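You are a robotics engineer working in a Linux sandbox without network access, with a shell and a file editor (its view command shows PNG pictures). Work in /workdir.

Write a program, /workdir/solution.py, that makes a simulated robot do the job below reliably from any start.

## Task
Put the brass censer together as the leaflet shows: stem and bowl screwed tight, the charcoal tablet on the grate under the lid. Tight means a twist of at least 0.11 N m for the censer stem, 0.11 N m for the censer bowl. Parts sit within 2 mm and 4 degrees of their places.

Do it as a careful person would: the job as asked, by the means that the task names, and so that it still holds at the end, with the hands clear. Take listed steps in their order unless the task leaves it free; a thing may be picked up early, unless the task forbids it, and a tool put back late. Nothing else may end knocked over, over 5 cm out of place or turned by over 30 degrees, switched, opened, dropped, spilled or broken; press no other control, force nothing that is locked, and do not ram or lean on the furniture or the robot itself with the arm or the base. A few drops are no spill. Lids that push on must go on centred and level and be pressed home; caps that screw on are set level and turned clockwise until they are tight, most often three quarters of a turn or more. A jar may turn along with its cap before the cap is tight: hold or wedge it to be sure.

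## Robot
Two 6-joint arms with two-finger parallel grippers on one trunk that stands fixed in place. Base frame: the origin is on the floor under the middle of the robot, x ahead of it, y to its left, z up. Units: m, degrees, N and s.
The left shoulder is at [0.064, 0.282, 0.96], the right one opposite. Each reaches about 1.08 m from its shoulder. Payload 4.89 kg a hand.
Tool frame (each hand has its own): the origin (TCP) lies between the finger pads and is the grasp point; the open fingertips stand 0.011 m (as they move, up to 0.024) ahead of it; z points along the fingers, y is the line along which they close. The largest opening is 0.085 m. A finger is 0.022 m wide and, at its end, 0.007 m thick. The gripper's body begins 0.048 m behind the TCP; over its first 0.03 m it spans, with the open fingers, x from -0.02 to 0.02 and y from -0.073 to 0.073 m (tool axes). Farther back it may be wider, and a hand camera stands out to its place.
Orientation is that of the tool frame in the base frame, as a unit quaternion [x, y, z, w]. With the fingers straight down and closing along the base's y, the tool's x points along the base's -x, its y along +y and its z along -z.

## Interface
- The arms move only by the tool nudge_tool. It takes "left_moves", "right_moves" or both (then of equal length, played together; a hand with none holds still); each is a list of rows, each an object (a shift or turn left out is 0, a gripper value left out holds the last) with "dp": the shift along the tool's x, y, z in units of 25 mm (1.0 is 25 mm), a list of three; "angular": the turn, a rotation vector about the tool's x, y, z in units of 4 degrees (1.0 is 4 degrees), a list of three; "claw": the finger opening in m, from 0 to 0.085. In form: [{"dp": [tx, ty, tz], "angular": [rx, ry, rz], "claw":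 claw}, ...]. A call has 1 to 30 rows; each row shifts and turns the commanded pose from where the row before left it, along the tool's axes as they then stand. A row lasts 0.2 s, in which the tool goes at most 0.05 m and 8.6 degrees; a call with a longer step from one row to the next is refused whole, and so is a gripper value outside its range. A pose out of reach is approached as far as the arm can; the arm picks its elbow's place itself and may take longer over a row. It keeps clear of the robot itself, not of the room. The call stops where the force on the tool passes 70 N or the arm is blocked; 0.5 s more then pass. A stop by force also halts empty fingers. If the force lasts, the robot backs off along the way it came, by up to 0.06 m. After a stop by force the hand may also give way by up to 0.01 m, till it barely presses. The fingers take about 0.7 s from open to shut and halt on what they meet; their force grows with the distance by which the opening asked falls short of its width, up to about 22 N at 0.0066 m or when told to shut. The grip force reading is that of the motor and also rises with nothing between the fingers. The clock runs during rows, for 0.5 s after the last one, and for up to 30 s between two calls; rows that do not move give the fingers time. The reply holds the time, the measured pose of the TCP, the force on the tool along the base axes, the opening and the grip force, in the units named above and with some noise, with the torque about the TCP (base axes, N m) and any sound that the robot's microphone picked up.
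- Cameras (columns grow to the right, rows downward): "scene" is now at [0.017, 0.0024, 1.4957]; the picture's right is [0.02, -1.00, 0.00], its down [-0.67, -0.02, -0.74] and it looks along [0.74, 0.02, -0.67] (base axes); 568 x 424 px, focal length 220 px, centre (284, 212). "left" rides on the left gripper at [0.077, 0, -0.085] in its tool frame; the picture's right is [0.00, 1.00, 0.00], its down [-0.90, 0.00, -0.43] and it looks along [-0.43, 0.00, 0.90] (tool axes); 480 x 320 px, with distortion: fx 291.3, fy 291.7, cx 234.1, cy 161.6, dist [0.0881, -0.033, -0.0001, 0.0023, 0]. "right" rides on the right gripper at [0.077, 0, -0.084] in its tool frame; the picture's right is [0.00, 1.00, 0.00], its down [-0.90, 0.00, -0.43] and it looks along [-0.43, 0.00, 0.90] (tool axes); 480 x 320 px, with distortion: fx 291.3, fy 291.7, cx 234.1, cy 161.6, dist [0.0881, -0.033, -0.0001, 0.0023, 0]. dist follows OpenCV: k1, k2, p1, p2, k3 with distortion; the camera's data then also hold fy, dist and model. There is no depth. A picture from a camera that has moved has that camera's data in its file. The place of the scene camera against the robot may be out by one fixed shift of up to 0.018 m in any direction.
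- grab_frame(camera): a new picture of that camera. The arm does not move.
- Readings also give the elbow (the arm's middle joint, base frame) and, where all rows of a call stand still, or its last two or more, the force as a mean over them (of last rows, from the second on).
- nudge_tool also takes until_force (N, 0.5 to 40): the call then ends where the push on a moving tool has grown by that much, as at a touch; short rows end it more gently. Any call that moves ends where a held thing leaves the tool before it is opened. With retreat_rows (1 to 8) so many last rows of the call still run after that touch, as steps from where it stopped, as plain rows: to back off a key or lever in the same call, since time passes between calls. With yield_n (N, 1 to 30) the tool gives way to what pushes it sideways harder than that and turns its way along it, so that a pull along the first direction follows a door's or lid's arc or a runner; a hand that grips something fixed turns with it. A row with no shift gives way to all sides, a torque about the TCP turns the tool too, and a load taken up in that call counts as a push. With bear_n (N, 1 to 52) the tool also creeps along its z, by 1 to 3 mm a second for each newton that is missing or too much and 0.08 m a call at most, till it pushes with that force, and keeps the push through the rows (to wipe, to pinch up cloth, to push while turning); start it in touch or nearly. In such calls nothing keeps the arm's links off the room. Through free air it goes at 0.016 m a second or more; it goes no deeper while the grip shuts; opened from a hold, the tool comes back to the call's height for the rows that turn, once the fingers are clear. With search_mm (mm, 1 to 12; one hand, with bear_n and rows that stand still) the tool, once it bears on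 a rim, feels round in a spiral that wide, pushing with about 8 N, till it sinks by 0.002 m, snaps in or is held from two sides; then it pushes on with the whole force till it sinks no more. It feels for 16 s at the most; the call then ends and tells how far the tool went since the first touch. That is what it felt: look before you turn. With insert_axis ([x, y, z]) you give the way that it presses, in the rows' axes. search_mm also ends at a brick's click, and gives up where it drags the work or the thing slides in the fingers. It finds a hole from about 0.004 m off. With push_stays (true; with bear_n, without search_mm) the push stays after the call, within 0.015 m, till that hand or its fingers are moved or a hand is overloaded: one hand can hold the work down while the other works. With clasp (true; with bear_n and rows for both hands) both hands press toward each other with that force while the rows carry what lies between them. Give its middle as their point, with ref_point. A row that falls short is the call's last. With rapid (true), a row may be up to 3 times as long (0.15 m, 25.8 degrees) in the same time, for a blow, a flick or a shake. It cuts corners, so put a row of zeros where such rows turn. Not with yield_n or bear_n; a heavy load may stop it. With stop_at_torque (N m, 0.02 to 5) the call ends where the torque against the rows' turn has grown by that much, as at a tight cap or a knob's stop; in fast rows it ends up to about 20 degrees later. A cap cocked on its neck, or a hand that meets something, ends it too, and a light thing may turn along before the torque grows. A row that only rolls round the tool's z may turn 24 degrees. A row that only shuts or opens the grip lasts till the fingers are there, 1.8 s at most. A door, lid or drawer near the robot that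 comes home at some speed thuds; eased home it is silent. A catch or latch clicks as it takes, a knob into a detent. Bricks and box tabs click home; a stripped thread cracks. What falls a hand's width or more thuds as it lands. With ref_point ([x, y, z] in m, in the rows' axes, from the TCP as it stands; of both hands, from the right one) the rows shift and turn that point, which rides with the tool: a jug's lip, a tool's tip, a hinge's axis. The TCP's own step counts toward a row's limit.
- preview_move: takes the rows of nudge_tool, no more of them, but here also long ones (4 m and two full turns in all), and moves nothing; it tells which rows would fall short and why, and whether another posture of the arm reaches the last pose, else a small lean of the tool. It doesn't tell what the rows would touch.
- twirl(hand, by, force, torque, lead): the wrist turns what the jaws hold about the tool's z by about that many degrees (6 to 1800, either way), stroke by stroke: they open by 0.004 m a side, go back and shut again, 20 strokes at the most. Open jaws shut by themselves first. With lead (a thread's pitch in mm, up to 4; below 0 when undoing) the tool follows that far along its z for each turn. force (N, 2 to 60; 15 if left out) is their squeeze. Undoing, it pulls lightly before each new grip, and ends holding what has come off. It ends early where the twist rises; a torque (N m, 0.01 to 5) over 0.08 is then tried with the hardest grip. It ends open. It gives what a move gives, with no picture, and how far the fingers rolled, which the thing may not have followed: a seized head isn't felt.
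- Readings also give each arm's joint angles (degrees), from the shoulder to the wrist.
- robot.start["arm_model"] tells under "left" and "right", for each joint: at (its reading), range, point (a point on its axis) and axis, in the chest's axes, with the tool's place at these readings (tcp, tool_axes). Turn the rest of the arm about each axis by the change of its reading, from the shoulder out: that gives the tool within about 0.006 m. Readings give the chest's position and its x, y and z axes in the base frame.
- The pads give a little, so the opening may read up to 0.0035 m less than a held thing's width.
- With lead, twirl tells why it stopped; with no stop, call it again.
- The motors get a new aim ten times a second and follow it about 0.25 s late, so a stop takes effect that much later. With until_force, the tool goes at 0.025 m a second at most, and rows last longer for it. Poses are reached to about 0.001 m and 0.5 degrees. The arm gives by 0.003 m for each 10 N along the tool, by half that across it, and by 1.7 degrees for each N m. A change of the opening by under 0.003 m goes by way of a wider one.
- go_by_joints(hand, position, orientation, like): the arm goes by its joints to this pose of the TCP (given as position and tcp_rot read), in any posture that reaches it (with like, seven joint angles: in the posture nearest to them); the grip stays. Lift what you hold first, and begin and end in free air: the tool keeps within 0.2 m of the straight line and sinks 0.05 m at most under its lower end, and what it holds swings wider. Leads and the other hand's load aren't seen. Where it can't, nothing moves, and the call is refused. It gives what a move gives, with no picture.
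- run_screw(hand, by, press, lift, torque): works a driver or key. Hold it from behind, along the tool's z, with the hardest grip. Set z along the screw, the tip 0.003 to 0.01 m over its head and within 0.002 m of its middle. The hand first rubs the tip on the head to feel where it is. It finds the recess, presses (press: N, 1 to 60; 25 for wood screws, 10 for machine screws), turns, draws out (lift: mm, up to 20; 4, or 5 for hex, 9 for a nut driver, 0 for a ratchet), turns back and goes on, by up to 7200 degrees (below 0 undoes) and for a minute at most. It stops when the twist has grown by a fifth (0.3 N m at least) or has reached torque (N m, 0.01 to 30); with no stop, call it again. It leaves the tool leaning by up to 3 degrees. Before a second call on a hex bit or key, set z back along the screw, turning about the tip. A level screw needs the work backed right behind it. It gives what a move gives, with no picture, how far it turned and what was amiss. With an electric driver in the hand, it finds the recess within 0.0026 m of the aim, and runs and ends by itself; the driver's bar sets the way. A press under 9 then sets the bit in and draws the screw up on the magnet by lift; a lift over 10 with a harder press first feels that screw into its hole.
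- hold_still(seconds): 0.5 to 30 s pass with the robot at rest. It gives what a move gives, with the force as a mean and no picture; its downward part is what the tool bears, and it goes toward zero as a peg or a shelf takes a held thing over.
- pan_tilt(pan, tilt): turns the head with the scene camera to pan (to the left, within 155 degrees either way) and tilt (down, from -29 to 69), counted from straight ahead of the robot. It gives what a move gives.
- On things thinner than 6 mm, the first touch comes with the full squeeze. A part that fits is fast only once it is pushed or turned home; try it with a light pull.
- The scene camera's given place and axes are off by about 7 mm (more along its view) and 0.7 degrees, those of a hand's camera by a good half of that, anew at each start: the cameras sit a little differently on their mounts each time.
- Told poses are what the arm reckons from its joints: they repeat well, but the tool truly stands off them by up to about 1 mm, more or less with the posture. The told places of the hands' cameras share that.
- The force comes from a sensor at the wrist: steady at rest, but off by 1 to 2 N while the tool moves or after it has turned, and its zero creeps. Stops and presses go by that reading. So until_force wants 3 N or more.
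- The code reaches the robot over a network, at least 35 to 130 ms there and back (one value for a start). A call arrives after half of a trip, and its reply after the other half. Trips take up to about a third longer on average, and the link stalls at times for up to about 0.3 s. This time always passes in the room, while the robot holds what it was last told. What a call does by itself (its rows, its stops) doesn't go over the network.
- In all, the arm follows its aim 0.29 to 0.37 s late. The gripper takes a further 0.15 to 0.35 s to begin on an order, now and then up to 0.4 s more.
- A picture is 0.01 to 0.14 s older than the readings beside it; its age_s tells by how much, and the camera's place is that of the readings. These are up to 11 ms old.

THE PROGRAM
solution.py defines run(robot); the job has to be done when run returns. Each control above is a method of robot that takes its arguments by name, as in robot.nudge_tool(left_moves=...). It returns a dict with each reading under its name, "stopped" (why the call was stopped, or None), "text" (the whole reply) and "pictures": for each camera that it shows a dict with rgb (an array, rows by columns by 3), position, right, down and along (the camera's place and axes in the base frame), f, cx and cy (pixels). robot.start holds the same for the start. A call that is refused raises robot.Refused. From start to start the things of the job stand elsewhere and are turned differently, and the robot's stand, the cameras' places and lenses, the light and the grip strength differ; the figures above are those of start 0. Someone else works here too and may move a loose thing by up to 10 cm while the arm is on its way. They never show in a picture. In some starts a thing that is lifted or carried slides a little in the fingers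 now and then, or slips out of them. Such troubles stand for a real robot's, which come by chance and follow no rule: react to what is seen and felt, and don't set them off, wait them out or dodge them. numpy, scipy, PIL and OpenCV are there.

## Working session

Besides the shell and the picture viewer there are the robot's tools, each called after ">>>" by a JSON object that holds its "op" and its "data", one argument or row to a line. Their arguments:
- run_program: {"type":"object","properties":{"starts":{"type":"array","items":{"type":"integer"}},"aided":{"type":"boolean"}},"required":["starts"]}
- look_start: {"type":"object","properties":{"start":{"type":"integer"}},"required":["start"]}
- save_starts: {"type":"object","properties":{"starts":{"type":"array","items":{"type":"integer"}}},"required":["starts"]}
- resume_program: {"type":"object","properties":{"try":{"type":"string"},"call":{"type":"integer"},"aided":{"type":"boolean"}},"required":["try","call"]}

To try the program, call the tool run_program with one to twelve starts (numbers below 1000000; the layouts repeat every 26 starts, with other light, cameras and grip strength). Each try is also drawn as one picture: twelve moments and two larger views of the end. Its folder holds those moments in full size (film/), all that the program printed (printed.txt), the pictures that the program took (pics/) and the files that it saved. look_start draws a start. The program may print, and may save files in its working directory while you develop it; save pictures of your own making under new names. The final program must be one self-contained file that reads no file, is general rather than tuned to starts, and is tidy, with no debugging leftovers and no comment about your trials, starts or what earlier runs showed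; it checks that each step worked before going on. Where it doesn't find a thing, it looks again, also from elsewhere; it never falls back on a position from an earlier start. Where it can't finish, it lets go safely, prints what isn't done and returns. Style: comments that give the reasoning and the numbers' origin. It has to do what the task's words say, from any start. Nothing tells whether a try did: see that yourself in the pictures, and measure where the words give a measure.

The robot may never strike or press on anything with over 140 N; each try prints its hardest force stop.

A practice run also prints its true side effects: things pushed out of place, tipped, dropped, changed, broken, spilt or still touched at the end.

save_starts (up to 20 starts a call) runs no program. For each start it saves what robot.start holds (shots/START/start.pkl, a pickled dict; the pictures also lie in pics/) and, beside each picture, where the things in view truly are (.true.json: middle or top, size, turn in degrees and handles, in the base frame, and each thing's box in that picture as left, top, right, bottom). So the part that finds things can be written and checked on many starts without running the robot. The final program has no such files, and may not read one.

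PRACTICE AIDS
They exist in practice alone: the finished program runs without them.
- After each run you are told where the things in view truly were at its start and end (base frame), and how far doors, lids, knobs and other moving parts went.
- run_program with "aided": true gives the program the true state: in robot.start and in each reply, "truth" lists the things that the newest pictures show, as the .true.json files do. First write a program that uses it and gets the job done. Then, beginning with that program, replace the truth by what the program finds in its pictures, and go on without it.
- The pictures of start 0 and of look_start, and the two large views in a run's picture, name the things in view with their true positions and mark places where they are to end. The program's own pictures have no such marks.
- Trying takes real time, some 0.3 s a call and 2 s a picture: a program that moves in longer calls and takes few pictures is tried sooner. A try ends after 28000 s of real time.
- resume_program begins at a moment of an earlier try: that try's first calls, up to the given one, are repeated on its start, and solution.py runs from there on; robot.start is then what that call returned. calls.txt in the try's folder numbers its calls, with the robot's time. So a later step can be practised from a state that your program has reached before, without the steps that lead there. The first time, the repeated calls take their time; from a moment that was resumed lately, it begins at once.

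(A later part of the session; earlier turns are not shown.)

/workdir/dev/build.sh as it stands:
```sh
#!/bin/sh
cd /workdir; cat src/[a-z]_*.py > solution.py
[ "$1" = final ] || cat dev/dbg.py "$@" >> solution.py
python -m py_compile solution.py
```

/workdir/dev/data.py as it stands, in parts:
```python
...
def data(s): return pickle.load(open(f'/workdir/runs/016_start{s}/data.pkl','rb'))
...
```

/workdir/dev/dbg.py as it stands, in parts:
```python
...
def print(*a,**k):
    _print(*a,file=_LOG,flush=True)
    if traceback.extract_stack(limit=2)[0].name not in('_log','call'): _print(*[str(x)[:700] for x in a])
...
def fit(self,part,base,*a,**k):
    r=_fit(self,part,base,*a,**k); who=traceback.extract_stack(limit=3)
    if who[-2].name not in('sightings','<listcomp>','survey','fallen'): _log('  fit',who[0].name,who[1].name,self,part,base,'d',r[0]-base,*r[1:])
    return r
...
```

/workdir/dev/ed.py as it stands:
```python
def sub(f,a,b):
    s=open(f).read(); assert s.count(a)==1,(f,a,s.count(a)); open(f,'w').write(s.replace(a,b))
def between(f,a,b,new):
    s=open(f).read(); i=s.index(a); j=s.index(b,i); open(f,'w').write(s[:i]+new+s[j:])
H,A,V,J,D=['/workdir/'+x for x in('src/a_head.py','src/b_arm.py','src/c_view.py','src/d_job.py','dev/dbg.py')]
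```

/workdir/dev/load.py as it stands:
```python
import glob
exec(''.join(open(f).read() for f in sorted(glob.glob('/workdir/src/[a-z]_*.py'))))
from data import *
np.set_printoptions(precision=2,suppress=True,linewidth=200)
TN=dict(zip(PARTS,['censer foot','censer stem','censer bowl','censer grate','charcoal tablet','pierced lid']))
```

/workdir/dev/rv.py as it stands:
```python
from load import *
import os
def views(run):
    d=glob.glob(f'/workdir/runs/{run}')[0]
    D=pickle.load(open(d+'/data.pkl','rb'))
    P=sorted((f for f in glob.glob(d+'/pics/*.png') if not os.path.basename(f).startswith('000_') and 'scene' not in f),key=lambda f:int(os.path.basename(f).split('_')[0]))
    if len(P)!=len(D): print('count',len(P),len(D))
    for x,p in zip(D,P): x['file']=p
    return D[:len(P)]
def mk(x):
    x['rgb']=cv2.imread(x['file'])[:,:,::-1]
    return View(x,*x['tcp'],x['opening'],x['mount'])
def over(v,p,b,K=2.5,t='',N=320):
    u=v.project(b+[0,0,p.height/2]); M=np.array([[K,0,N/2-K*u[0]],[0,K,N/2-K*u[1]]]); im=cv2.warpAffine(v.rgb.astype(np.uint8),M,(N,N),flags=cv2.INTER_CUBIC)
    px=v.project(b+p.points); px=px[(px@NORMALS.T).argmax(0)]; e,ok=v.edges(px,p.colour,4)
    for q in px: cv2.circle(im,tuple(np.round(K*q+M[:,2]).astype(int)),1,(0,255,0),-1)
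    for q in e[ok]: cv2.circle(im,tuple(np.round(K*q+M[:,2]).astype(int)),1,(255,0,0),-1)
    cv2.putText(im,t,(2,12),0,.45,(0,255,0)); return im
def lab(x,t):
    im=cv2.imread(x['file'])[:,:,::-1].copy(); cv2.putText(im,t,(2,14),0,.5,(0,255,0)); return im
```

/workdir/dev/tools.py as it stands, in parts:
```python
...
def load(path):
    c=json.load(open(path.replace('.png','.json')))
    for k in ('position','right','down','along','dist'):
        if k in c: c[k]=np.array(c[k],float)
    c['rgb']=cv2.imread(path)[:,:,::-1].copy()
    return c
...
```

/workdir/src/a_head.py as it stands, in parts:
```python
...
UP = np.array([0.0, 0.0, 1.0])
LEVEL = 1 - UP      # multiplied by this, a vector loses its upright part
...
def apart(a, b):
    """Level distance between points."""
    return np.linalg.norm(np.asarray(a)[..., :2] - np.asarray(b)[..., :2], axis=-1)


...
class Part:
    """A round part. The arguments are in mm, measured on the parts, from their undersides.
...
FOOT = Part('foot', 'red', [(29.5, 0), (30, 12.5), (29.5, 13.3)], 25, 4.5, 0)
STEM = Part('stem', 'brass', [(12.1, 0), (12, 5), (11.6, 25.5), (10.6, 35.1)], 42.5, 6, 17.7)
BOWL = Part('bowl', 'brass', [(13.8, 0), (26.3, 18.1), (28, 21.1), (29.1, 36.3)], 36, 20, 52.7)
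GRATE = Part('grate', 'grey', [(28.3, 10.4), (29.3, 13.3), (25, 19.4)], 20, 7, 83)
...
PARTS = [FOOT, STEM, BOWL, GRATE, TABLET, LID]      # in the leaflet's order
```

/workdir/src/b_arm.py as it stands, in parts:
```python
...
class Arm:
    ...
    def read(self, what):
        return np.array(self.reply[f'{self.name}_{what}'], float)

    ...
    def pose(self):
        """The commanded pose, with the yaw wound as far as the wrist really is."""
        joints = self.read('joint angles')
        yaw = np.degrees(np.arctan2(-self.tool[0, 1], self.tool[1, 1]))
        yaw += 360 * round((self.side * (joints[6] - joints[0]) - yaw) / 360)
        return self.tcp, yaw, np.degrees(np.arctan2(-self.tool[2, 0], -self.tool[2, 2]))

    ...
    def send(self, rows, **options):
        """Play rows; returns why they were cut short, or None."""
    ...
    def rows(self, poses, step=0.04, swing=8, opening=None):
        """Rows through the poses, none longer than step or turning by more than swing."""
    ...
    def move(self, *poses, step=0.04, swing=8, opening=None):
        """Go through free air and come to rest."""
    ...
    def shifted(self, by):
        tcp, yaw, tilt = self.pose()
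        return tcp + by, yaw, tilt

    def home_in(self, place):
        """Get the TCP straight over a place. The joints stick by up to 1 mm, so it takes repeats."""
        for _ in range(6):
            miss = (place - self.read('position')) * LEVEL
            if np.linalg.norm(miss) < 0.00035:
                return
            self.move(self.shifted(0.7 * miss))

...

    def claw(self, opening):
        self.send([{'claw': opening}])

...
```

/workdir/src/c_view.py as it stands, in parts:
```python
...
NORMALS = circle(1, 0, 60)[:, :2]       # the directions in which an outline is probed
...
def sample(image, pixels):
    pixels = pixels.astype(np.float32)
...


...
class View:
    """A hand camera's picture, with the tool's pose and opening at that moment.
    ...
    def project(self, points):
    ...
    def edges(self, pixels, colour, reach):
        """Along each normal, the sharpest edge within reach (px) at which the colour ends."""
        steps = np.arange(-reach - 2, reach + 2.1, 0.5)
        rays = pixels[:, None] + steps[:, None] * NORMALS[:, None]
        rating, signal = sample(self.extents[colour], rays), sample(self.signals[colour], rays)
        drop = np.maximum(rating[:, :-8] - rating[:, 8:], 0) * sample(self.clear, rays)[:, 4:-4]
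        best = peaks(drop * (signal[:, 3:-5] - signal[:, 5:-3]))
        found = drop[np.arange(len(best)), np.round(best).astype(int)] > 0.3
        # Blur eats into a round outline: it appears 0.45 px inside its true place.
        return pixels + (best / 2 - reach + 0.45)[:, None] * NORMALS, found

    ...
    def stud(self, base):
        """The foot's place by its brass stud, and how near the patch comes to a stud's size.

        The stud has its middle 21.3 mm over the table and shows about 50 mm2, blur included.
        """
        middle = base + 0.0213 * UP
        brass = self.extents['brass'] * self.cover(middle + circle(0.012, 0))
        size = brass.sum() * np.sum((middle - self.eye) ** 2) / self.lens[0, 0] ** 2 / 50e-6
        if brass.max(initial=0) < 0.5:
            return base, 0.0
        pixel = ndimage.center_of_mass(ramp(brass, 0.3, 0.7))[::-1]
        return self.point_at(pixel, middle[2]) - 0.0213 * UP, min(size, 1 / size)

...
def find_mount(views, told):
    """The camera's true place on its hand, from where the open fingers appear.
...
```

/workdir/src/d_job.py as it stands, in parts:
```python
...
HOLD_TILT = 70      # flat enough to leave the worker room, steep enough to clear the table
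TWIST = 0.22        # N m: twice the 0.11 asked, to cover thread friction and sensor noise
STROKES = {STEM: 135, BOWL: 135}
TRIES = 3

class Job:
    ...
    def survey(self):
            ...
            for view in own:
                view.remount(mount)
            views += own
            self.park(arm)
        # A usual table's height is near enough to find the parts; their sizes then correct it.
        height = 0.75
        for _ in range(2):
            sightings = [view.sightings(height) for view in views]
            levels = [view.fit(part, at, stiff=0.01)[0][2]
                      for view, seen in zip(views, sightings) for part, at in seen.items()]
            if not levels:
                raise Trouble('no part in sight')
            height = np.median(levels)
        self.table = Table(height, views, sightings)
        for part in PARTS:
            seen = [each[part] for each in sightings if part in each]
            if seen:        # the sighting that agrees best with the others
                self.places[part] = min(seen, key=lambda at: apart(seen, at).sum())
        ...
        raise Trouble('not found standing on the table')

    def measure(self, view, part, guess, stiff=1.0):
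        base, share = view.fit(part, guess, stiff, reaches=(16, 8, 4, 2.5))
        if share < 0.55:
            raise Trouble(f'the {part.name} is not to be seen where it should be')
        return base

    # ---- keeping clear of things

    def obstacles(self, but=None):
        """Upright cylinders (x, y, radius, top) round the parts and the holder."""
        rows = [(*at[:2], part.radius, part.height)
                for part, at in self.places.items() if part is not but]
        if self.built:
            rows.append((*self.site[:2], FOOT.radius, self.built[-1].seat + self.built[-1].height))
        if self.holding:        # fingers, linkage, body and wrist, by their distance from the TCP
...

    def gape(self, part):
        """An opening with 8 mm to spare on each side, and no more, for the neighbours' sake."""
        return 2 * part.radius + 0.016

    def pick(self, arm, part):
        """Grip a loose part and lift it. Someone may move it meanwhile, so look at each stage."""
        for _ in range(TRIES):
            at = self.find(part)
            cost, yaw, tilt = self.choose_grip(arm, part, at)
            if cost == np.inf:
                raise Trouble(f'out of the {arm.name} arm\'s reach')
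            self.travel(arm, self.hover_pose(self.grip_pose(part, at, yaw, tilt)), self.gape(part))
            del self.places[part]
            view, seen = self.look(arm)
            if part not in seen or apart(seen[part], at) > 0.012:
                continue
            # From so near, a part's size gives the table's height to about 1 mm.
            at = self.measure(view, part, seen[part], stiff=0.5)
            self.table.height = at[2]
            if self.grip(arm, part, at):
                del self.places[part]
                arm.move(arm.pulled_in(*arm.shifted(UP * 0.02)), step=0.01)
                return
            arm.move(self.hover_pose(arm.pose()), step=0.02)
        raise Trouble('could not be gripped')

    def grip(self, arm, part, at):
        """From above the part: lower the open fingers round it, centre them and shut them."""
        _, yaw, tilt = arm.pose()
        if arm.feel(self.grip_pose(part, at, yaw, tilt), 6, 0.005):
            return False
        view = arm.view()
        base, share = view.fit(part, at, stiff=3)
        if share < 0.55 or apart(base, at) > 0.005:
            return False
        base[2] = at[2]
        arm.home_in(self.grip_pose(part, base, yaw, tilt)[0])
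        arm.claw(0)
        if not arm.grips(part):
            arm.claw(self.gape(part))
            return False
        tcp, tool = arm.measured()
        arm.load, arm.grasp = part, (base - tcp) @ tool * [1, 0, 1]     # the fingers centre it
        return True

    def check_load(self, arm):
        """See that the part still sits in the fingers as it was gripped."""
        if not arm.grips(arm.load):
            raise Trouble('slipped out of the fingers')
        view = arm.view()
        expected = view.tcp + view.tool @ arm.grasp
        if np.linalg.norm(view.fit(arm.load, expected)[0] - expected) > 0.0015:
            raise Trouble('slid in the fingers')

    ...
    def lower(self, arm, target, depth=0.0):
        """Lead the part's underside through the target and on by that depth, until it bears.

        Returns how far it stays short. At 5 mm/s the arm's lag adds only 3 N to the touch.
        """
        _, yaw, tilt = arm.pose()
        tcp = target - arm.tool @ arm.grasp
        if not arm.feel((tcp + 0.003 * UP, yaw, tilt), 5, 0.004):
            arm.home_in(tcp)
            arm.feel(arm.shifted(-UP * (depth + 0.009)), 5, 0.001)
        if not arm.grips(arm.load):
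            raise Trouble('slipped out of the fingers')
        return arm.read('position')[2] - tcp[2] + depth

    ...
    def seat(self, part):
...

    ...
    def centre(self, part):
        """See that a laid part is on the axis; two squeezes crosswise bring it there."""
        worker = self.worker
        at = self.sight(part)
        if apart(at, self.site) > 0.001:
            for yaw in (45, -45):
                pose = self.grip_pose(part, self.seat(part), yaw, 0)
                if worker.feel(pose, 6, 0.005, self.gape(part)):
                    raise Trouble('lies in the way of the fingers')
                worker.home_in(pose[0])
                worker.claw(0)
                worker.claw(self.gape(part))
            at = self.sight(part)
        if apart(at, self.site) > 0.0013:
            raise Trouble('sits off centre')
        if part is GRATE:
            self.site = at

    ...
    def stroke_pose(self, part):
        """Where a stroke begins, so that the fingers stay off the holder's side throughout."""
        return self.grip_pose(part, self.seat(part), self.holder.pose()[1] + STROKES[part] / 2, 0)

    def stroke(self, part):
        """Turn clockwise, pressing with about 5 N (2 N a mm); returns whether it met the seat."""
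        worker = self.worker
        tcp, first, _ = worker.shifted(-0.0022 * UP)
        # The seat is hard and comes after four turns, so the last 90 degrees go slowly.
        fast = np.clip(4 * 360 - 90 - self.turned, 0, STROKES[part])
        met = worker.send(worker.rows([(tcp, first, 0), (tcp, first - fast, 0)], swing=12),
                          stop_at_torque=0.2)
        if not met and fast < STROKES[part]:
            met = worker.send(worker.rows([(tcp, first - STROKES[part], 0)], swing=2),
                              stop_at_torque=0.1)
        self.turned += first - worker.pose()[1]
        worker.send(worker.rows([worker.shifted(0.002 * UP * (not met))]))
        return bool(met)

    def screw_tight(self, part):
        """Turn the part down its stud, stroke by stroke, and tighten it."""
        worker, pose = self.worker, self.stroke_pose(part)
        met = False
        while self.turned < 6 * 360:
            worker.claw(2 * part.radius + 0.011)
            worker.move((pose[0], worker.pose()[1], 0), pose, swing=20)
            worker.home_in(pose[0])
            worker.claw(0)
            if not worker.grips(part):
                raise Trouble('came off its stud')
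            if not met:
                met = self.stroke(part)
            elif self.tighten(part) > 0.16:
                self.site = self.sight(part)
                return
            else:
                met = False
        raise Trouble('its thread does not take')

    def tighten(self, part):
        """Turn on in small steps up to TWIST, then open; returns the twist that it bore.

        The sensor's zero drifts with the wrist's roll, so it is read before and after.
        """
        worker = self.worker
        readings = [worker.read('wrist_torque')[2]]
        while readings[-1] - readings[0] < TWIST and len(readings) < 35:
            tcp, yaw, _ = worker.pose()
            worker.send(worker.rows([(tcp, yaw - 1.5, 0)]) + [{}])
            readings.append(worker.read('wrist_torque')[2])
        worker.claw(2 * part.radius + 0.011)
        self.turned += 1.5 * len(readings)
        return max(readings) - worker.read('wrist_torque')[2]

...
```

View /workdir/pics/m.png

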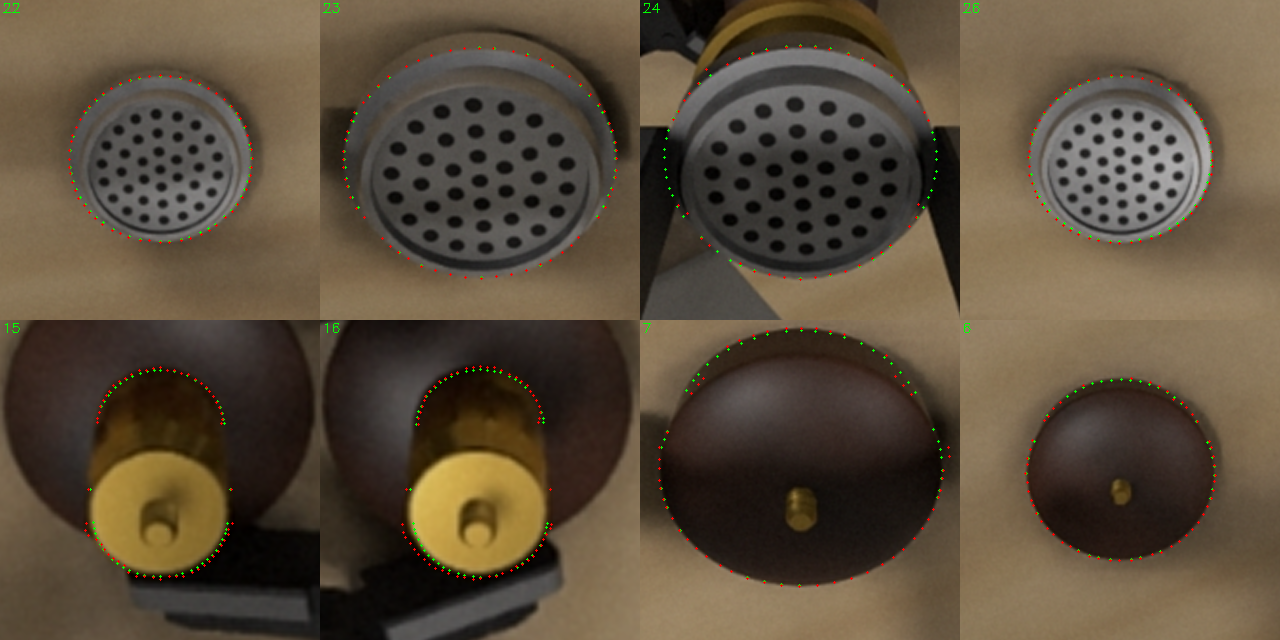

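```bash
cd /workdir/dev; cat > v9.py <<'E'
from rv import *
cal=pickle.load(open('cal2.pkl','rb'))[0]
def old(s):
    D=data(s); M={}
    for d in D:
        if d['hand'] not in M:
            t,R=d['tcp']; A=np.column_stack([d[k] for k in ('right','down','along')]); told=np.append((d['position']-t)@R,Rotation.from_matrix(R.T@A).as_rotvec())
            M[d['hand']]=find_mount([View(e,*e['tcp'],.0852,told) for e in D if e['hand']==d['hand']][:4],told)
    return [(d,View(d,*d['tcp'],.0852,M[d['hand']])) for d in D]
if __name__=='__main__':
  G=[Part('grate','grey',p,20,7,83) for p in([(29,14),(25.6,20)],[(29,13),(29,14),(25.3,19.8)],[(29,6),(29,14),(25.6,20)])]
  F=[Part('foot','red',p,25,7,83) for p in([(30,12.5),(29.5,13.3)],)]
  for g in G: TN[g]=TN[GRATE]
  for g in F: TN[g]=TN[FOOT]
  E={p:[] for p in PARTS+G+F}
  for s in S:
    sv={}
    for d,v in old(s):
        for p in E:
            if TN[p] not in d['seen']: continue
            c=np.array([*d['truth'][TN[p]]['centre'][:2],0.74])
            if sample(v.clear,v.project(c+p.points)).mean()<0.95: continue
            b,sh=v.fit(p,c,0.01)
            if np.linalg.norm(c-v.eye)<0.25: E[p].append([*(b-c)*1e3,sh])
            elif 'hover' not in d['tag'] and p in PARTS and sh>.6: sv.setdefault(p.name,[]).append((b-c)[2]*1e3)
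    print(s,{k:round(float(np.median(x)),1) for k,x in sv.items()})
  for p,e in E.items(): print(p.name,len(e),np.mean(e,0),np.std(e,0),np.min(e,0)[3])
E
python v9.py
```

```text
0 {'foot': 7.1, 'stem': 2.2, 'lid': 0.4, 'bowl': 1.3, 'grate': 7.7, 'tablet': 8.9}
1 {'foot': 1.1, 'stem': -15.4, 'bowl': -0.2, 'tablet': -0.9, 'grate': 9.5, 'lid': -1.2}
2 {'stem': -8.9, 'bowl': -0.3, 'tablet': 1.3, 'foot': 7.1, 'lid': -3.7, 'grate': -7.0}
3 {'lid': -3.1, 'foot': 6.4, 'bowl': 1.6, 'grate': 8.4, 'stem': -6.8, 'tablet': 5.1}
5 {'foot': 5.4, 'stem': -3.4, 'tablet': 2.7, 'grate': 4.8, 'lid': -1.2, 'bowl': 1.5}
7 {'foot': 11.3, 'grate': 2.7, 'stem': 3.1, 'lid': -2.2, 'bowl': -4.6, 'tablet': 5.1}
13 {'bowl': 1.1, 'grate': 0.3, 'lid': -1.1, 'foot': 5.2, 'stem': -2.7, 'tablet': 3.1}
14 {'bowl': 5.1, 'grate': 9.2, 'foot': 2.8, 'stem': -1.8, 'lid': -2.3, 'tablet': 6.6}
15 {'foot': 4.5, 'stem': -2.0, 'bowl': 1.8, 'grate': 5.8, 'tablet': 6.0, 'lid': -0.6}
20 {'foot': 4.8, 'stem': 0.4, 'grate': 6.2, 'tablet': 9.5, 'lid': 1.1, 'bowl': 0.6}
23 {'foot': 2.1, 'stem': -7.3, 'grate': 10.0, 'tablet': 1.5, 'bowl': 3.9, 'lid': -2.2}
25 {'foot': 3.3, 'grate': 7.2, 'tablet': 3.7, 'stem': 0.2, 'bowl': -0.7, 'lid': 1.4}
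foot 34 [-0.35 -0.09  1.86  0.97] [0.85 0.92 0.91 0.04] 0.8166666666666667
stem 41 [-0.09  0.13  0.65  0.98] [0.72 0.63 1.09 0.03] 0.9
bowl 31 [-0.05  0.45  0.59  0.99] [0.56 0.48 0.69 0.02] 0.9166666666666666
grate 29 [-0.2  -0.    1.88  0.99] [0.85 0.57 0.99 0.02] 0.9166666666666666
tablet 33 [-0.72  0.51  2.08  1.  ] [0.88 0.76 1.1  0.  ] 1.0
lid 27 [-0.12  0.15  0.25  0.98] [0.82 0.59 0.69 0.02] 0.95
grate 30 [-0.79  0.07  2.57  0.99] [0.89 0.72 1.55 0.02] 0.9166666666666666
grate 29 [-0.58  0.06  2.5   0.99] [0.84 0.62 1.29 0.02] 0.9166666666666666
grate 29 [ 2.76 -0.49 -2.08  0.85] [4.38 3.27 4.16 0.18] 0.5
foot 37 [-0.71 -0.13  2.61  0.77] [0.99 1.13 1.37 0.04] 0.7
```

```bash
cd /workdir/dev; python - <<'E'
from ed import *
sub(V,"""        # Blur eats into a round outline: it appears 0.45 px inside its true place.
        return pixels + (best / 2 - reach + 0.45)[:, None] * NORMALS, found""","""        # Blur eats into a round outline, most on brass, whose rim mirrors the wood.
        eaten = 0.42 if colour == 'brass' else 0.1
        return pixels + (best / 2 - reach + eaten)[:, None] * NORMALS, found""")
sub(V,"shows about 50 mm2, blur included","shows about 45 mm2, blur included")
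sub(V,"50e-6","45e-6")
sub(V,"min(size, 1 / size)","min(size, 1 / size) ** 0.5")
sub(J,"""            levels = [view.fit(part, at, stiff=0.01)[0][2]
                      for view, seen in zip(views, sightings) for part, at in seen.items()]""","""            levels = [view.fit(part, at, stiff=0.01)[0][2] for view, seen in zip(views, sightings)
                      for part, at in seen.items() if part is not STEM]""")
sub(J,"""            # From so near, a part's size gives the table's height to about 1 mm.
            at = self.measure(view, part, seen[part], stiff=0.5)
            self.table.height = at[2]
""","""            at = seen[part]
            if part.colour == 'brass':      # from so near, its size gives the height to 0.7 mm
                at = view.fit(part, at, stiff=0.5)[0]
                self.table.height = at[2]
""")
sub(J,"""        base, share = view.fit(part, at, stiff=3)
        if share < 0.55 or apart(base, at) > 0.005:
            return False
        base[2] = at[2]
""","""        base, share = view.fit(part, np.append(at[:2], self.table.height), stiff=20)
        if share < 0.5 or apart(base, at) > 0.005:
            return False
""")
between(J,"    def measure(","    # ---- keeping clear","")
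sub(J,"""        if np.linalg.norm(view.fit(arm.load, expected)[0] - expected) > 0.0015:
""","""        base, share = view.fit(arm.load, expected, stiff=20, reaches=(20, 10, 5, 2.5))
        if share < 0.55 or apart(base, expected) > 0.0012:
""")
between(A,"    def home_in","    def claw",'''    def home_in(self, place, within=0.0007):
        """Get the TCP straight over a place. The joints stick by up to 1 mm, so it takes repeats."""
        for _ in range(5):
            miss = (place - self.read('position')) * LEVEL
            if np.linalg.norm(miss) < within:
                return
            self.move(self.shifted(0.7 * miss))

    def feel(self, pose, force, step, opening=None):
        """Go toward the pose until a touch of that force; returns whether there was one."""
        start, way = self.tcp, pose[0] - self.tcp
        touched = self.send(self.rows([pose], step, 8, opening) + [{}], until_force=force)
        if touched:     # the commanded pose then lies on the line, as far along as the tool got
            self.tcp = start + way * ((self.tcp - start) @ way) / max(way @ way, 1e-9)
        return bool(touched)

''')
sub(J,"            arm.home_in(tcp)\n","            arm.home_in(tcp, 0.0005)\n")
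sub(J,"""            worker.home_in(pose[0])
            worker.claw(0)
            if not worker.grips""","""            worker.home_in(pose[0], 0.001)
            worker.claw(0)
            if not worker.grips""")
between(J,"    def stroke(self","    def screw_tight",'''    def stroke(self, part):
        """Turn clockwise, pressing with about 5 N (2 N a mm), and open; tells if it met the seat.

        The thread is four turns long. Over its last 45 degrees the twist rises to 0.2 N m, and
        then it ends hard, so the last 90 degrees go slowly enough to stop in time.
        """
        worker = self.worker
        tcp, first, _ = worker.shifted(-0.0022 * UP)
        fast = np.clip(4 * 360 - 90 - self.turned, 0, STROKE)
        met = worker.send(worker.rows([(tcp, first, 0), (tcp, first - fast, 0)], swing=15),
                          stop_at_torque=0.2)
        if not met and fast < STROKE - 5:
            met = worker.send(worker.rows([(tcp, first - STROKE, 0)], swing=4.6),
                              stop_at_torque=0.06)
        self.turned += first - worker.pose()[1]
        worker.send(worker.rows([worker.shifted(0.002 * UP * (not met))])
                    + [{'claw': self.gape(part, 0.0055)}])
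        return bool(met)

''')
sub(J,"""            worker.claw(2 * part.radius + 0.011)
            worker.move(""","""            worker.move(""")
sub(J,"self.tighten(part) > 0.16","self.tighten(part) > TWIST - 0.03")
sub(J,"yaw - 1.5, 0","yaw - 1, 0")
sub(J,"len(readings) < 35","len(readings) < 50")
sub(J,"1.5 * len(readings)","len(readings)")
sub(J,"        worker.claw(2 * part.radius + 0.011)\n","        worker.claw(self.gape(part, 0.0055))\n")
sub(J,"""    def gape(self, part):
        \"\"\"An opening with 8 mm to spare on each side, and no more, for the neighbours' sake.\"\"\"
        return 2 * part.radius + 0.016""","""    def gape(self, part, spare=0.008):
        \"\"\"An opening with little to spare on each side, for the neighbours' sake.\"\"\"
        return 2 * (part.radius + spare)""")
sub(J,"STROKES = {STEM: 135, BOWL: 135}\n","STROKE = 135        # three of the stem's eight flutes, so that each grip on it is alike\nSCREWED = STEM, BOWL\n")
s=open(J).read().replace('STROKES[part]','STROKE').replace('STROKES','SCREWED'); open(J,'w').write(s)
sub(J,"TWIST = 0.22        # N m: twice the 0.11 asked, to cover thread friction and sensor noise","TWIST = 0.18        # N m: well over the 0.11 asked, as the sensor is good to about 0.02")
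E
python v9.py | sed -n 13,18p; ./build.sh
```

```text
foot 34 [ 0.15 -0.08  0.43  0.97] [0.6  0.74 0.9  0.04] 0.8333333333333334
stem 41 [-0.03  0.13  0.47  0.98] [0.71 0.64 1.07 0.02] 0.9166666666666666
bowl 31 [-0.02  0.45  0.49  0.99] [0.55 0.47 0.68 0.02] 0.9166666666666666
grate 29 [ 0.25 -0.06  0.42  0.99] [1.03 0.8  0.82 0.02] 0.9166666666666666
tablet 33 [ 0.1   0.27 -0.26  1.  ] [0.8  0.68 1.03 0.  ] 1.0
lid 27 [-0.09  0.16  0.15  0.98] [0.8  0.59 0.68 0.02] 0.95
```

>>> {"op": "run_program", "data": {
  "starts": [0,1,2,3,4,5,6,7,8,13,14,15],
  "aided": true
}}

```text
start 0: the program ran to its end; ended at 628 s after 322 calls; force stops 0; side effects: none; picture: runs/021_start0/film.png
truly, at the start (base frame, m): censer foot middle [0.91, 0.095, 0.752], turned 167.0 degrees; censer grate middle [0.793, 0.017, 0.75], turned 28.0 degrees; charcoal tablet middle [0.884, -0.119, 0.747], turned 178.0 degrees; pierced lid middle [0.8, 0.18, 0.767], turned -53.0 degrees; censer stem middle [0.727, -0.123, 0.761], turned 67.0 degrees; censer bowl middle [1.002, 0.046, 0.758], turned -97.0 degrees; long tape strip middle [0.805, 0.555, 0.827], its own corners [[0.806, 0.571, 0.845], [0.79, 0.562, 0.845], [0.803, 0.54, 0.809], [0.819, 0.549, 0.809]], 69% lying open; tape holder middle [0.836, 0.501, 0.791], turned -150.0 degrees
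truly, at the end (base frame, m): censer foot middle [0.73, 0.05, 0.752], turned 161.0 degrees; censer grate middle [0.729, 0.051, 0.833], turned 81.0 degrees; charcoal tablet middle [0.729, 0.051, 0.848], turned -176.0 degrees; pierced lid middle [0.729, 0.051, 0.865], turned -64.0 degrees; censer bowl middle [0.73, 0.05, 0.811], turned 3.0 degrees
The censer is together.

start 1: the program ran to its end; ended at 602 s after 309 calls; force stops 0; side effects: none; picture: runs/021_start1/film.png
truly, at the start (base frame, m): censer foot middle [0.806, 0.158, 0.752], turned -50.0 degrees; censer grate middle [0.773, 0.015, 0.75], turned -82.0 degrees; charcoal tablet middle [0.959, 0.036, 0.747], turned 53.0 degrees; pierced lid middle [0.852, -0.138, 0.767], turned -26.0 degrees; censer stem middle [0.817, 0.245, 0.761], turned -61.0 degrees; censer bowl middle [0.871, 0.032, 0.758], turned -120.0 degrees; tape holder middle [0.886, 0.501, 0.791], turned -150.0 degrees
truly, at the end (base frame, m): censer foot middle [0.78, 0.15, 0.752], turned -51.0 degrees; censer grate middle [0.779, 0.15, 0.833], turned -72.0 degrees; charcoal tablet middle [0.779, 0.15, 0.848], turned 58.0 degrees; pierced lid middle [0.779, 0.151, 0.865], turned -10.0 degrees; censer bowl middle [0.78, 0.15, 0.811], turned -14.0 degrees
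The censer is together.

start 2: the program ran to its end; ended at 99 s after 62 calls; force stops 0; side effects: none; picture: runs/021_start2/film.png
truly, at the start (base frame, m): censer foot middle [0.794, -0.045, 0.752], turned -99.0 degrees; censer grate middle [0.993, -0.019, 0.75], turned 24.0 degrees; charcoal tablet middle [0.864, 0.083, 0.747], turned 33.0 degrees; pierced lid middle [1.043, 0.151, 0.767], turned 90.0 degrees; censer stem middle [0.755, 0.135, 0.761], turned 163.0 degrees; censer bowl middle [0.917, 0.241, 0.758], turned 84.0 degrees; long tape strip middle [0.805, 0.605, 0.827], its own corners [[0.806, 0.621, 0.845], [0.79, 0.612, 0.845], [0.803, 0.59, 0.809], [0.819, 0.599, 0.809]], 69% lying open; tape holder middle [0.836, 0.551, 0.791], turned -150.0 degrees
truly, at the end (base frame, m): censer foot middle [0.794, -0.045, 0.752], turned -99.0 degrees; censer grate middle [0.993, -0.019, 0.75], turned 24.0 degrees; charcoal tablet middle [0.864, 0.083, 0.747], turned 33.0 degrees; pierced lid middle [1.043, 0.151, 0.767], turned 90.0 degrees; censer stem middle [0.755, 0.135, 0.761], turned 163.0 degrees; censer bowl middle [0.917, 0.241, 0.758], turned 84.0 degrees
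foot: could not be gripped
foot: could not be gripped
foot: could not be gripped
Stopped: gave up on the foot. Not fitted: foot, stem, bowl, grate, tablet, lid.

start 3: the program ran to its end; ended at 627 s after 300 calls; force stops 0; side effects: none; picture: runs/021_start3/film.png
truly, at the start (base frame, m): censer foot middle [0.89, -0.12, 0.752], turned 4.0 degrees; censer grate middle [0.798, -0.044, 0.75], turned 66.0 degrees; charcoal tablet middle [1.05, -0.067, 0.747], turned 76.0 degrees; pierced lid middle [0.745, 0.106, 0.767], turned 175.0 degrees; censer stem middle [0.961, 0.306, 0.761], turned -29.0 degrees; censer bowl middle [0.786, 0.297, 0.758], turned -141.0 degrees; long tape strip middle [0.805, 0.555, 0.827], its own corners [[0.806, 0.571, 0.845], [0.79, 0.562, 0.845], [0.803, 0.54, 0.809], [0.819, 0.549, 0.809]], 69% lying open; tape holder middle [0.836, 0.501, 0.791], turned -150.0 degrees
truly, at the end (base frame, m): censer foot middle [0.736, 0.219, 0.752], turned 30.0 degrees; censer grate middle [0.736, 0.219, 0.833], turned 83.0 degrees; charcoal tablet middle [0.735, 0.219, 0.848], turned 140.0 degrees; pierced lid middle [0.735, 0.219, 0.865], turned -177.0 degrees; censer bowl middle [0.736, 0.219, 0.811], turned -59.0 degrees
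foot: the right arm did not arrive: out of reach
The censer is together.

start 4: the program ran to its end; ended at 573 s after 288 calls; force stops 0; side effects: none; picture: runs/021_start4/film.png
truly, at the start (base frame, m): censer foot middle [0.79, 0.104, 0.752], turned 28.0 degrees; censer grate middle [0.714, -0.007, 0.75], turned 145.0 degrees; charcoal tablet middle [0.713, -0.128, 0.747], turned 116.0 degrees; pierced lid middle [0.816, -0.09, 0.767], turned -158.0 degrees; censer stem middle [0.777, -0.186, 0.761], turned -37.0 degrees; censer bowl middle [0.693, 0.088, 0.758], turned -116.0 degrees; long tape strip middle [0.755, 0.505, 0.827], its own corners [[0.756, 0.521, 0.845], [0.74, 0.512, 0.845], [0.753, 0.49, 0.809], [0.769, 0.499, 0.809]], 69% lying open; tape holder middle [0.786, 0.451, 0.791], turned -150.0 degrees
truly, at the end (base frame, m): censer foot middle [0.692, 0.171, 0.752], turned 35.0 degrees; pierced lid middle [0.691, 0.171, 0.865], turned -138.0 degrees; censer stem middle [0.692, 0.171, 0.779], turned 20.0 degrees; censer bowl middle [0.692, 0.171, 0.811], turned -109.0 degrees; tape holder middle [0.786, 0.451, 0.791], turned -150.0 degrees
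bowl: the right arm did not arrive: stopped in row 10 (right hand): the held thing left the tool; the commanded pose is now the measured one
The censer is together.

start 5: the program ran to its end; ended at 104 s after 62 calls; force stops 0; side effects: none; picture: runs/021_start5/film.png
truly, at the start (base frame, m): censer foot middle [0.854, 0.084, 0.752], turned -18.0 degrees; censer grate middle [0.98, 0.074, 0.75], turned -118.0 degrees; charcoal tablet middle [0.87, 0.188, 0.747], turned 103.0 degrees; pierced lid middle [0.94, 0.25, 0.767], turned -102.0 degrees; censer stem middle [0.865, 0.007, 0.761], turned 102.0 degrees; censer bowl middle [0.949, -0.051, 0.758], turned 153.0 degrees; long tape strip middle [0.805, 0.605, 0.827], its own corners [[0.806, 0.621, 0.845], [0.79, 0.612, 0.845], [0.803, 0.59, 0.809], [0.819, 0.599, 0.809]], 69% lying open; tape holder middle [0.836, 0.551, 0.791], turned -150.0 degrees
truly, at the end (base frame, m): censer foot middle [0.854, 0.084, 0.752], turned -18.0 degrees; censer grate middle [0.98, 0.074, 0.75], turned -118.0 degrees; charcoal tablet middle [0.87, 0.188, 0.747], turned 103.0 degrees; pierced lid middle [0.94, 0.25, 0.767], turned -102.0 degrees; censer stem middle [0.865, 0.007, 0.761], turned 102.0 degrees; censer bowl middle [0.949, -0.051, 0.758], turned 153.0 degrees
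foot: could not be gripped
foot: could not be gripped
foot: could not be gripped
Stopped: gave up on the foot. Not fitted: foot, stem, bowl, grate, tablet, lid.

start 6: the program ran to its end; ended at 569 s after 280 calls; force stops 0; side effects: none; picture: runs/021_start6/film.png
truly, at the start (base frame, m): censer foot middle [0.881, 0.101, 0.752], turned 25.0 degrees; censer grate middle [0.708, 0.134, 0.75], turned 87.0 degrees; charcoal tablet middle [0.918, 0.18, 0.747], turned -98.0 degrees; pierced lid middle [0.7, -0.041, 0.767], turned -161.0 degrees; censer stem middle [0.803, 0.068, 0.761], turned 177.0 degrees; censer bowl middle [0.763, 0.279, 0.758], turned 5.0 degrees; long tape strip middle [0.755, 0.655, 0.827], its own corners [[0.756, 0.671, 0.845], [0.74, 0.662, 0.845], [0.753, 0.64, 0.809], [0.769, 0.649, 0.809]], 69% lying open; tape holder middle [0.786, 0.601, 0.791], turned -150.0 degrees
truly, at the end (base frame, m): censer foot middle [0.686, 0.058, 0.752], turned 17.0 degrees; censer grate middle [0.685, 0.058, 0.833], turned 82.0 degrees; charcoal tablet middle [0.685, 0.058, 0.848], turned -111.0 degrees; pierced lid middle [0.685, 0.058, 0.865], turned -154.0 degrees; censer stem middle [0.686, 0.058, 0.779], turned -89.0 degrees; censer bowl middle [0.686, 0.058, 0.811], turned 83.0 degrees
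The censer is together.

start 7: the program ran to its end; ended at 98 s after 61 calls; force stops 0; side effects: none; picture: runs/021_start7/film.png
truly, at the start (base frame, m): censer foot middle [0.795, 0.232, 0.752], turned -162.0 degrees; censer grate middle [0.956, 0.007, 0.75], turned -107.0 degrees; charcoal tablet middle [0.86, -0.18, 0.747], turned 85.0 degrees; pierced lid middle [0.848, -0.078, 0.767], turned 156.0 degrees; censer stem middle [0.776, -0.005, 0.761], turned -130.0 degrees; censer bowl middle [1.028, -0.14, 0.758], turned -174.0 degrees; long tape strip middle [0.805, 0.505, 0.827], its own corners [[0.806, 0.521, 0.845], [0.79, 0.512, 0.845], [0.803, 0.49, 0.809], [0.819, 0.499, 0.809]], 69% lying open; tape holder middle [0.836, 0.451, 0.791], turned -150.0 degrees; cellophane sheet middle [0.8, 0.7, 0.74], its own corners [[0.725, 0.795, 0.74], [0.725, 0.605, 0.74], [0.875, 0.605, 0.74], [0.875, 0.795, 0.74]], 100% lying open
truly, at the end (base frame, m): censer foot middle [0.795, 0.232, 0.752], turned -162.0 degrees; censer grate middle [0.956, 0.007, 0.75], turned -107.0 degrees; charcoal tablet middle [0.86, -0.18, 0.747], turned 85.0 degrees; pierced lid middle [0.848, -0.078, 0.767], turned 156.0 degrees; censer stem middle [0.776, -0.005, 0.761], turned -130.0 degrees; censer bowl middle [1.028, -0.14, 0.758], turned -174.0 degrees
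foot: could not be gripped
foot: could not be gripped
foot: could not be gripped
Stopped: gave up on the foot. Not fitted: foot, stem, bowl, grate, tablet, lid.

start 8: the program ran to its end; ended at 568 s after 285 calls; force stops 0; side effects: none; picture: runs/021_start8/film.png
truly, at the start (base frame, m): censer foot middle [0.818, 0.081, 0.752], turned 65.0 degrees; censer grate middle [0.703, 0.041, 0.75], turned -137.0 degrees; charcoal tablet middle [0.851, -0.205, 0.747], turned -146.0 degrees; pierced lid middle [0.893, -0.124, 0.767], turned -135.0 degrees; censer stem middle [0.704, -0.221, 0.761], turned 73.0 degrees; censer bowl middle [0.91, 0.203, 0.758], turned 176.0 degrees; long tape strip middle [0.755, 0.455, 0.827], its own corners [[0.756, 0.471, 0.845], [0.74, 0.462, 0.845], [0.753, 0.44, 0.809], [0.769, 0.449, 0.809]], 69% lying open; tape holder middle [0.786, 0.401, 0.791], turned -150.0 degrees
truly, at the end (base frame, m): censer foot middle [0.68, 0.191, 0.752], turned 79.0 degrees; censer grate middle [0.679, 0.19, 0.833], turned -127.0 degrees; charcoal tablet middle [0.679, 0.19, 0.848], turned -131.0 degrees; pierced lid middle [0.818, -0.008, 0.767], turned -124.0 degrees; censer stem middle [0.68, 0.191, 0.779], turned 138.0 degrees; censer bowl middle [0.68, 0.191, 0.811], turned -152.0 degrees; tape holder middle [0.786, 0.401, 0.791], turned -150.0 degrees
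foot: the right arm did not arrive: stopped in row 7 (right hand): the held thing left the tool; the commanded pose is now the measured one
lid: the right arm did not arrive: stopped in row 17 (right hand): the held thing left the tool; the commanded pose is now the measured one
lid: the right arm did not arrive: out of reach
lid: the right arm did not arrive: out of reach
Stopped: gave up on the lid. Not fitted: lid.

start 13: the program ran to its end; ended at 145 s after 70 calls; force stops 0; side effects: none; picture: runs/021_start13/film.png
truly, at the start (base frame, m): censer foot middle [0.885, -0.183, 0.752], turned -2.0 degrees; censer grate middle [0.827, -0.068, 0.75], turned -62.0 degrees; charcoal tablet middle [0.806, -0.248, 0.747], turned 13.0 degrees; pierced lid middle [0.931, -0.042, 0.767], turned 76.0 degrees; censer stem middle [0.709, -0.202, 0.761], turned -158.0 degrees; censer bowl middle [0.701, -0.067, 0.758], turned -162.0 degrees; tape holder middle [0.786, 0.401, 0.791], turned -150.0 degrees; long tape strip middle [0.754, 0.456, 0.827], its own corners [[0.756, 0.471, 0.845], [0.74, 0.462, 0.845], [0.753, 0.44, 0.809], [0.769, 0.449, 0.809]], 69% lying open
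truly, at the end (base frame, m): censer foot middle [0.682, 0.044, 0.752], turned 21.0 degrees; censer grate middle [0.827, -0.068, 0.75], turned -62.0 degrees; charcoal tablet middle [0.806, -0.248, 0.747], turned 13.0 degrees; pierced lid middle [0.931, -0.042, 0.767], turned 76.0 degrees; censer stem middle [0.709, -0.202, 0.761], turned -158.0 degrees; censer bowl middle [0.701, -0.067, 0.758], turned -162.0 degrees; long tape strip middle [0.754, 0.456, 0.827], its own corners [[0.756, 0.471, 0.845], [0.74, 0.462, 0.845], [0.753, 0.44, 0.809], [0.769, 0.449, 0.809]], 69% lying open; tape holder middle [0.786, 0.401, 0.791], turned -150.0 degrees
foot: the foot is not to be seen on the censer
foot: could not be gripped
foot: could not be gripped
Stopped: gave up on the foot. Not fitted: foot, stem, bowl, grate, tablet, lid.

start 14: the program ran to its end; ended at 532 s after 261 calls; force stops 0; side effects: none; picture: runs/021_start14/film.png
truly, at the start (base frame, m): censer foot middle [0.766, -0.037, 0.752], turned 35.0 degrees; censer grate middle [0.805, 0.168, 0.75], turned -168.0 degrees; charcoal tablet middle [0.623, -0.129, 0.747], turned 7.0 degrees; pierced lid middle [0.778, -0.192, 0.767], turned -97.0 degrees; censer stem middle [0.895, -0.102, 0.761], turned -37.0 degrees; censer bowl middle [0.643, -0.027, 0.758], turned 51.0 degrees; tape holder middle [0.736, 0.451, 0.791], turned -150.0 degrees; long tape strip middle [0.705, 0.505, 0.827], its own corners [[0.706, 0.521, 0.845], [0.69, 0.512, 0.845], [0.703, 0.49, 0.809], [0.719, 0.499, 0.809]], 69% lying open
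truly, at the end (base frame, m): censer foot middle [0.636, 0.149, 0.752], turned 51.0 degrees; censer grate middle [0.635, 0.149, 0.833], turned -163.0 degrees; pierced lid middle [0.636, 0.149, 0.865], turned -69.0 degrees; censer stem middle [0.636, 0.149, 0.779], turned 15.0 degrees; censer bowl middle [0.636, 0.149, 0.811], turned 93.0 degrees; tape holder middle [0.736, 0.451, 0.791], turned -150.0 degrees
The censer is together.

start 15: the program ran to its end; ended at 57 s after 30 calls; force stops 0; side effects: censer stem is still touched; picture: runs/021_start15/film.png
truly, at the start (base frame, m): censer foot middle [0.942, 0.323, 0.752], turned 161.0 degrees; censer grate middle [0.767, -0.131, 0.75], turned 48.0 degrees; charcoal tablet middle [0.895, 0.075, 0.747], turned -81.0 degrees; pierced lid middle [0.887, 0.175, 0.767], turned -156.0 degrees; censer stem middle [0.772, 0.072, 0.761], turned 174.0 degrees; censer bowl middle [0.77, 0.194, 0.758], turned 77.0 degrees; long tape strip middle [0.805, 0.555, 0.827], its own corners [[0.806, 0.571, 0.845], [0.79, 0.562, 0.845], [0.803, 0.54, 0.809], [0.819, 0.549, 0.809]], 69% lying open; tape holder middle [0.836, 0.501, 0.791], turned -150.0 degrees; cellophane sheet middle [0.8, 0.75, 0.74], its own corners [[0.725, 0.845, 0.74], [0.725, 0.655, 0.74], [0.875, 0.655, 0.74], [0.875, 0.845, 0.74]], 100% lying open
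truly, at the end (base frame, m): censer foot middle [0.942, 0.323, 0.752], turned 161.0 degrees; censer grate middle [0.767, -0.131, 0.75], turned 48.0 degrees; charcoal tablet middle [0.895, 0.075, 0.747], turned -81.0 degrees; pierced lid middle [0.887, 0.175, 0.767], turned -156.0 degrees; censer stem middle [0.448, 0.45, 1.02], turned -165.0 degrees; censer bowl middle [0.756, 0.238, 0.758], turned 148.0 degrees; long tape strip middle [0.805, 0.555, 0.827], its own corners [[0.806, 0.571, 0.845], [0.79, 0.562, 0.845], [0.803, 0.54, 0.809], [0.819, 0.549, 0.809]], 69% lying open
stem: met something on the way down
stem: met something on the way down
stem: met something on the way down
Stopped: gave up on the stem. Not fitted: foot, stem, bowl, grate, tablet, lid.
```

```bash
cd /workdir; cat > dev/lg.sh <<'E'
#!/bin/sh
grep -v '^      \.\|truth\|inhand\|  !\|stroke .* False' /workdir/runs/$1/log.txt | cut -c1-${2:-130}
E
chmod +x dev/lg.sh; for s in 2 7; do dev/lg.sh 021_start$s | head -7; done; dev/lg.sh 021_start13 | head -16; echo; sed -n 10,50p runs/021_start15/log.txt | grep -v truth | cut -c1-130; echo; grep -B6 'foot: the right' runs/021_start3/log.txt | cut -c1-130
```

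```text
  20.4 #15 choose_site -> [735.0, -40.0, 736.4]
  20.4 #15 >> unhold
  20.4 #15 >> pick left foot
  34.6 #20   fit g grip v7 foot [794.4, -45.3, 736.4] d [1.5, -2.4, 0.0] 0.3
  34.6 #20 grip left foot [794.4, -45.3, 739.3] -> False
  41.9 #25   fit g grip v9 foot [794.4, -45.3, 736.4] d [1.3, -0.5, 0.0] 0.2833
  41.9 #25 grip left foot [794.4, -45.3, 739.0] -> False
  21.2 #15 choose_site -> [735.0, -140.0, 737.6]
  21.2 #15 >> unhold
  21.2 #15 >> pick left foot
  33.9 #19   fit g grip v7 foot [796.5, 232.7, 737.6] d [0.6, -0.8, 0.0] 0.3833
  33.9 #19 grip left foot [796.5, 232.7, 740.7] -> False
  41.1 #24   fit g grip v9 foot [796.4, 232.8, 737.6] d [0.6, -0.2, 0.0] 0.3333
  41.1 #24 grip left foot [796.4, 232.8, 740.7] -> False
  21.7 #15 choose_site -> [680.0, 110.0, 737.7]
  21.7 #15 >> unhold
  21.7 #15 >> pick right foot
  34.1 #19   fit g grip v7 foot [884.1, -182.6, 737.7] d [0.4, 0.6, 0.0] 0.5
  36.4 #20 grip right foot [884.1, -182.6, 739.5] -> True
  37.8 #21 choose_site -> [680.0, 110.0, 737.7]
  37.8 #21 >> set_down right [680.0, 110.0, 737.7]
  43.5 #23 lower right [680.0, 110.0, 737.7] -> 0.006415
  46.8 #26 >> hold
  72.0 #32 stud [680.4, 110.8, 737.7] -> ([680.4, 110.8, 737.7] 0)
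foot: the foot is not to be seen on the censer
  72.0 #32 >> free_hands
  72.0 #32 >> unhold
  89.7 #39 >> pick right foot
  99.0 #43   fit g grip v12 foot [680.9, 44.1, 737.7] d [0.5, 0.9, 0.0] 0.4667
  99.0 #43 grip right foot [680.9, 44.1, 739.6] -> False

  23.3 #15 choose_site -> [735.0, -30.0, 738.1]
  23.3 #15 >> fetch stem
  23.3 #15 >> pick left stem
      . 16 l 29 [0.7726, 0.0715, 0.8334] 0.3 [-0.3, 0.5, 0.7] 0.02 0.04 0.1
  32.5 #17   fit g pick v6 stem [773.3, 71.6, 739.0] d [-0.3, 0.1, 0.6] 0.9667
      . 18 l 14 [0.7723, 0.0715, 0.7697] 0.3 [-0.1, -0.1, 0.3] 0.01 0.04 0.2
  36.2 #19   fit g grip v7 stem [773.0, 71.7, 739.7] d [0.5, -0.2, 0.0] 1
      . 20 l 2 [0.7723, 0.0715, 0.7697] 0.3 [0.1, -0.3, 0.3] 0.01 0.04 0.0
      . 21 l 2 [0.7733, 0.0715, 0.7696] 0.2 [-0.3, -0.5, -0.3] 0.01 0.04 0.1
      . 22 l 1 [0.7733, 0.0715, 0.7697] 0.2 [-0.3, 0.2, 0.2] 0.0 0.0231 41.7
  40.2 #22 grip left stem [773.0, 71.7, 739.7] -> True
      . 23 l 3 [0.7738, 0.0716, 0.7899] 0.2 [-0.6, -0.6, -0.3] -0.01 0.0212 31.7
  41.6 #23    inhand stem [1.6, -1.0, 20.1] 0
  41.6 #23 >> set_down left [810.0, 310.0, 738.1]
      . 24 l 15 [0.8087, 0.3103, 0.7898] 0.1 [-2.8, 0.1, 10.4] 0.0 0.0212 41.9
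  45.3 #24    inhand stem [2.0, -0.4, 20.0] 0
      . 25 l 6 [0.8087, 0.3103, 0.7899] 0.1 [0.9, 0.0, 0.2] -0.01 0.0212 42.2
  46.5 #25    ! {stopped:stopped in row 3 (left hand): the force on the tool changed by as much as w}
  46.5 #25    inhand stem [2.0, -0.4, 20.1] 0
  46.5 #25 lower left [810.0, 310.0, 739.7] -> 0.02021
stem: met something on the way down
  46.5 #25 >> free_hands
  46.5 #25 >> set_down left [810.0, 310.0, 738.1]
      . 26 l 6 [0.8097, 0.3096, 0.7896] 0.1 [-2.7, 0.6, 9.9] 0.03 0.0212 41.7
  48.4 #26    inhand stem [2.0, -0.4, 19.8] 0
      . 27 l 6 [0.8098, 0.3095, 0.7896] 0.2 [0.1, 0.3, 0.8] 0.01 0.0212 42.3
  49.6 #27    ! {stopped:stopped in row 2 (left hand): the force on the tool changed by as much as w}
  49.6 #27    inhand stem [2.1, -0.4, 19.8] 0
  49.6 #27 lower left [810.0, 310.0, 739.7] -> 0.01991
stem: met something on the way down
  49.6 #27 >> free_hands
  49.6 #27 >> set_down left [810.0, 310.0, 738.1]
      . 28 l 6 [0.8098, 0.3099, 0.7896] -0.3 [-2.6, -0.5, 9.8] 0.02 0.0212 41.6
  51.5 #28    inhand stem [1.1, -1.0, 19.8] 0
      . 29 l 6 [0.8098, 0.3101, 0.7896] -0.4 [-0.1, -0.3, 0.7] -0.02 0.0212 41.7
  52.6 #29    ! {stopped:stopped in row 3 (left hand): the force on the tool changed by as much as w}
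  52.6 #29    inhand stem [1.1, 0.0, 19.8] 0
  52.6 #29 lower left [810.0, 310.0, 739.7] -> 0.01991
stem: met something on the way down
Stopped: gave up on the stem. Not fitted: foot, stem, bowl, grate, tablet, lid.
  52.6 #29 >> unhold

      . 76 r 3 [0.8901, -0.1209, 0.7843] 0.1 [0.0, -0.3, -1.0] -0.03 0.0583 35.2
 141.1 #76    inhand foot [0.5, -0.1, 0.2] 0
 141.1 #76 choose_site -> [735.0, 220.0, 740.2]
 141.1 #76 >> set_down right [735.0, 220.0, 740.2]
      . 77 r 21 [0.7302, 0.2163, 0.7889] 35.0 [-1.1, -0.9, -1.0] 0.01 0.0583 36.0
 145.8 #77    inhand foot [0.6, -0.5, -0.2] 0
foot: the right arm did not arrive: out of reach
```

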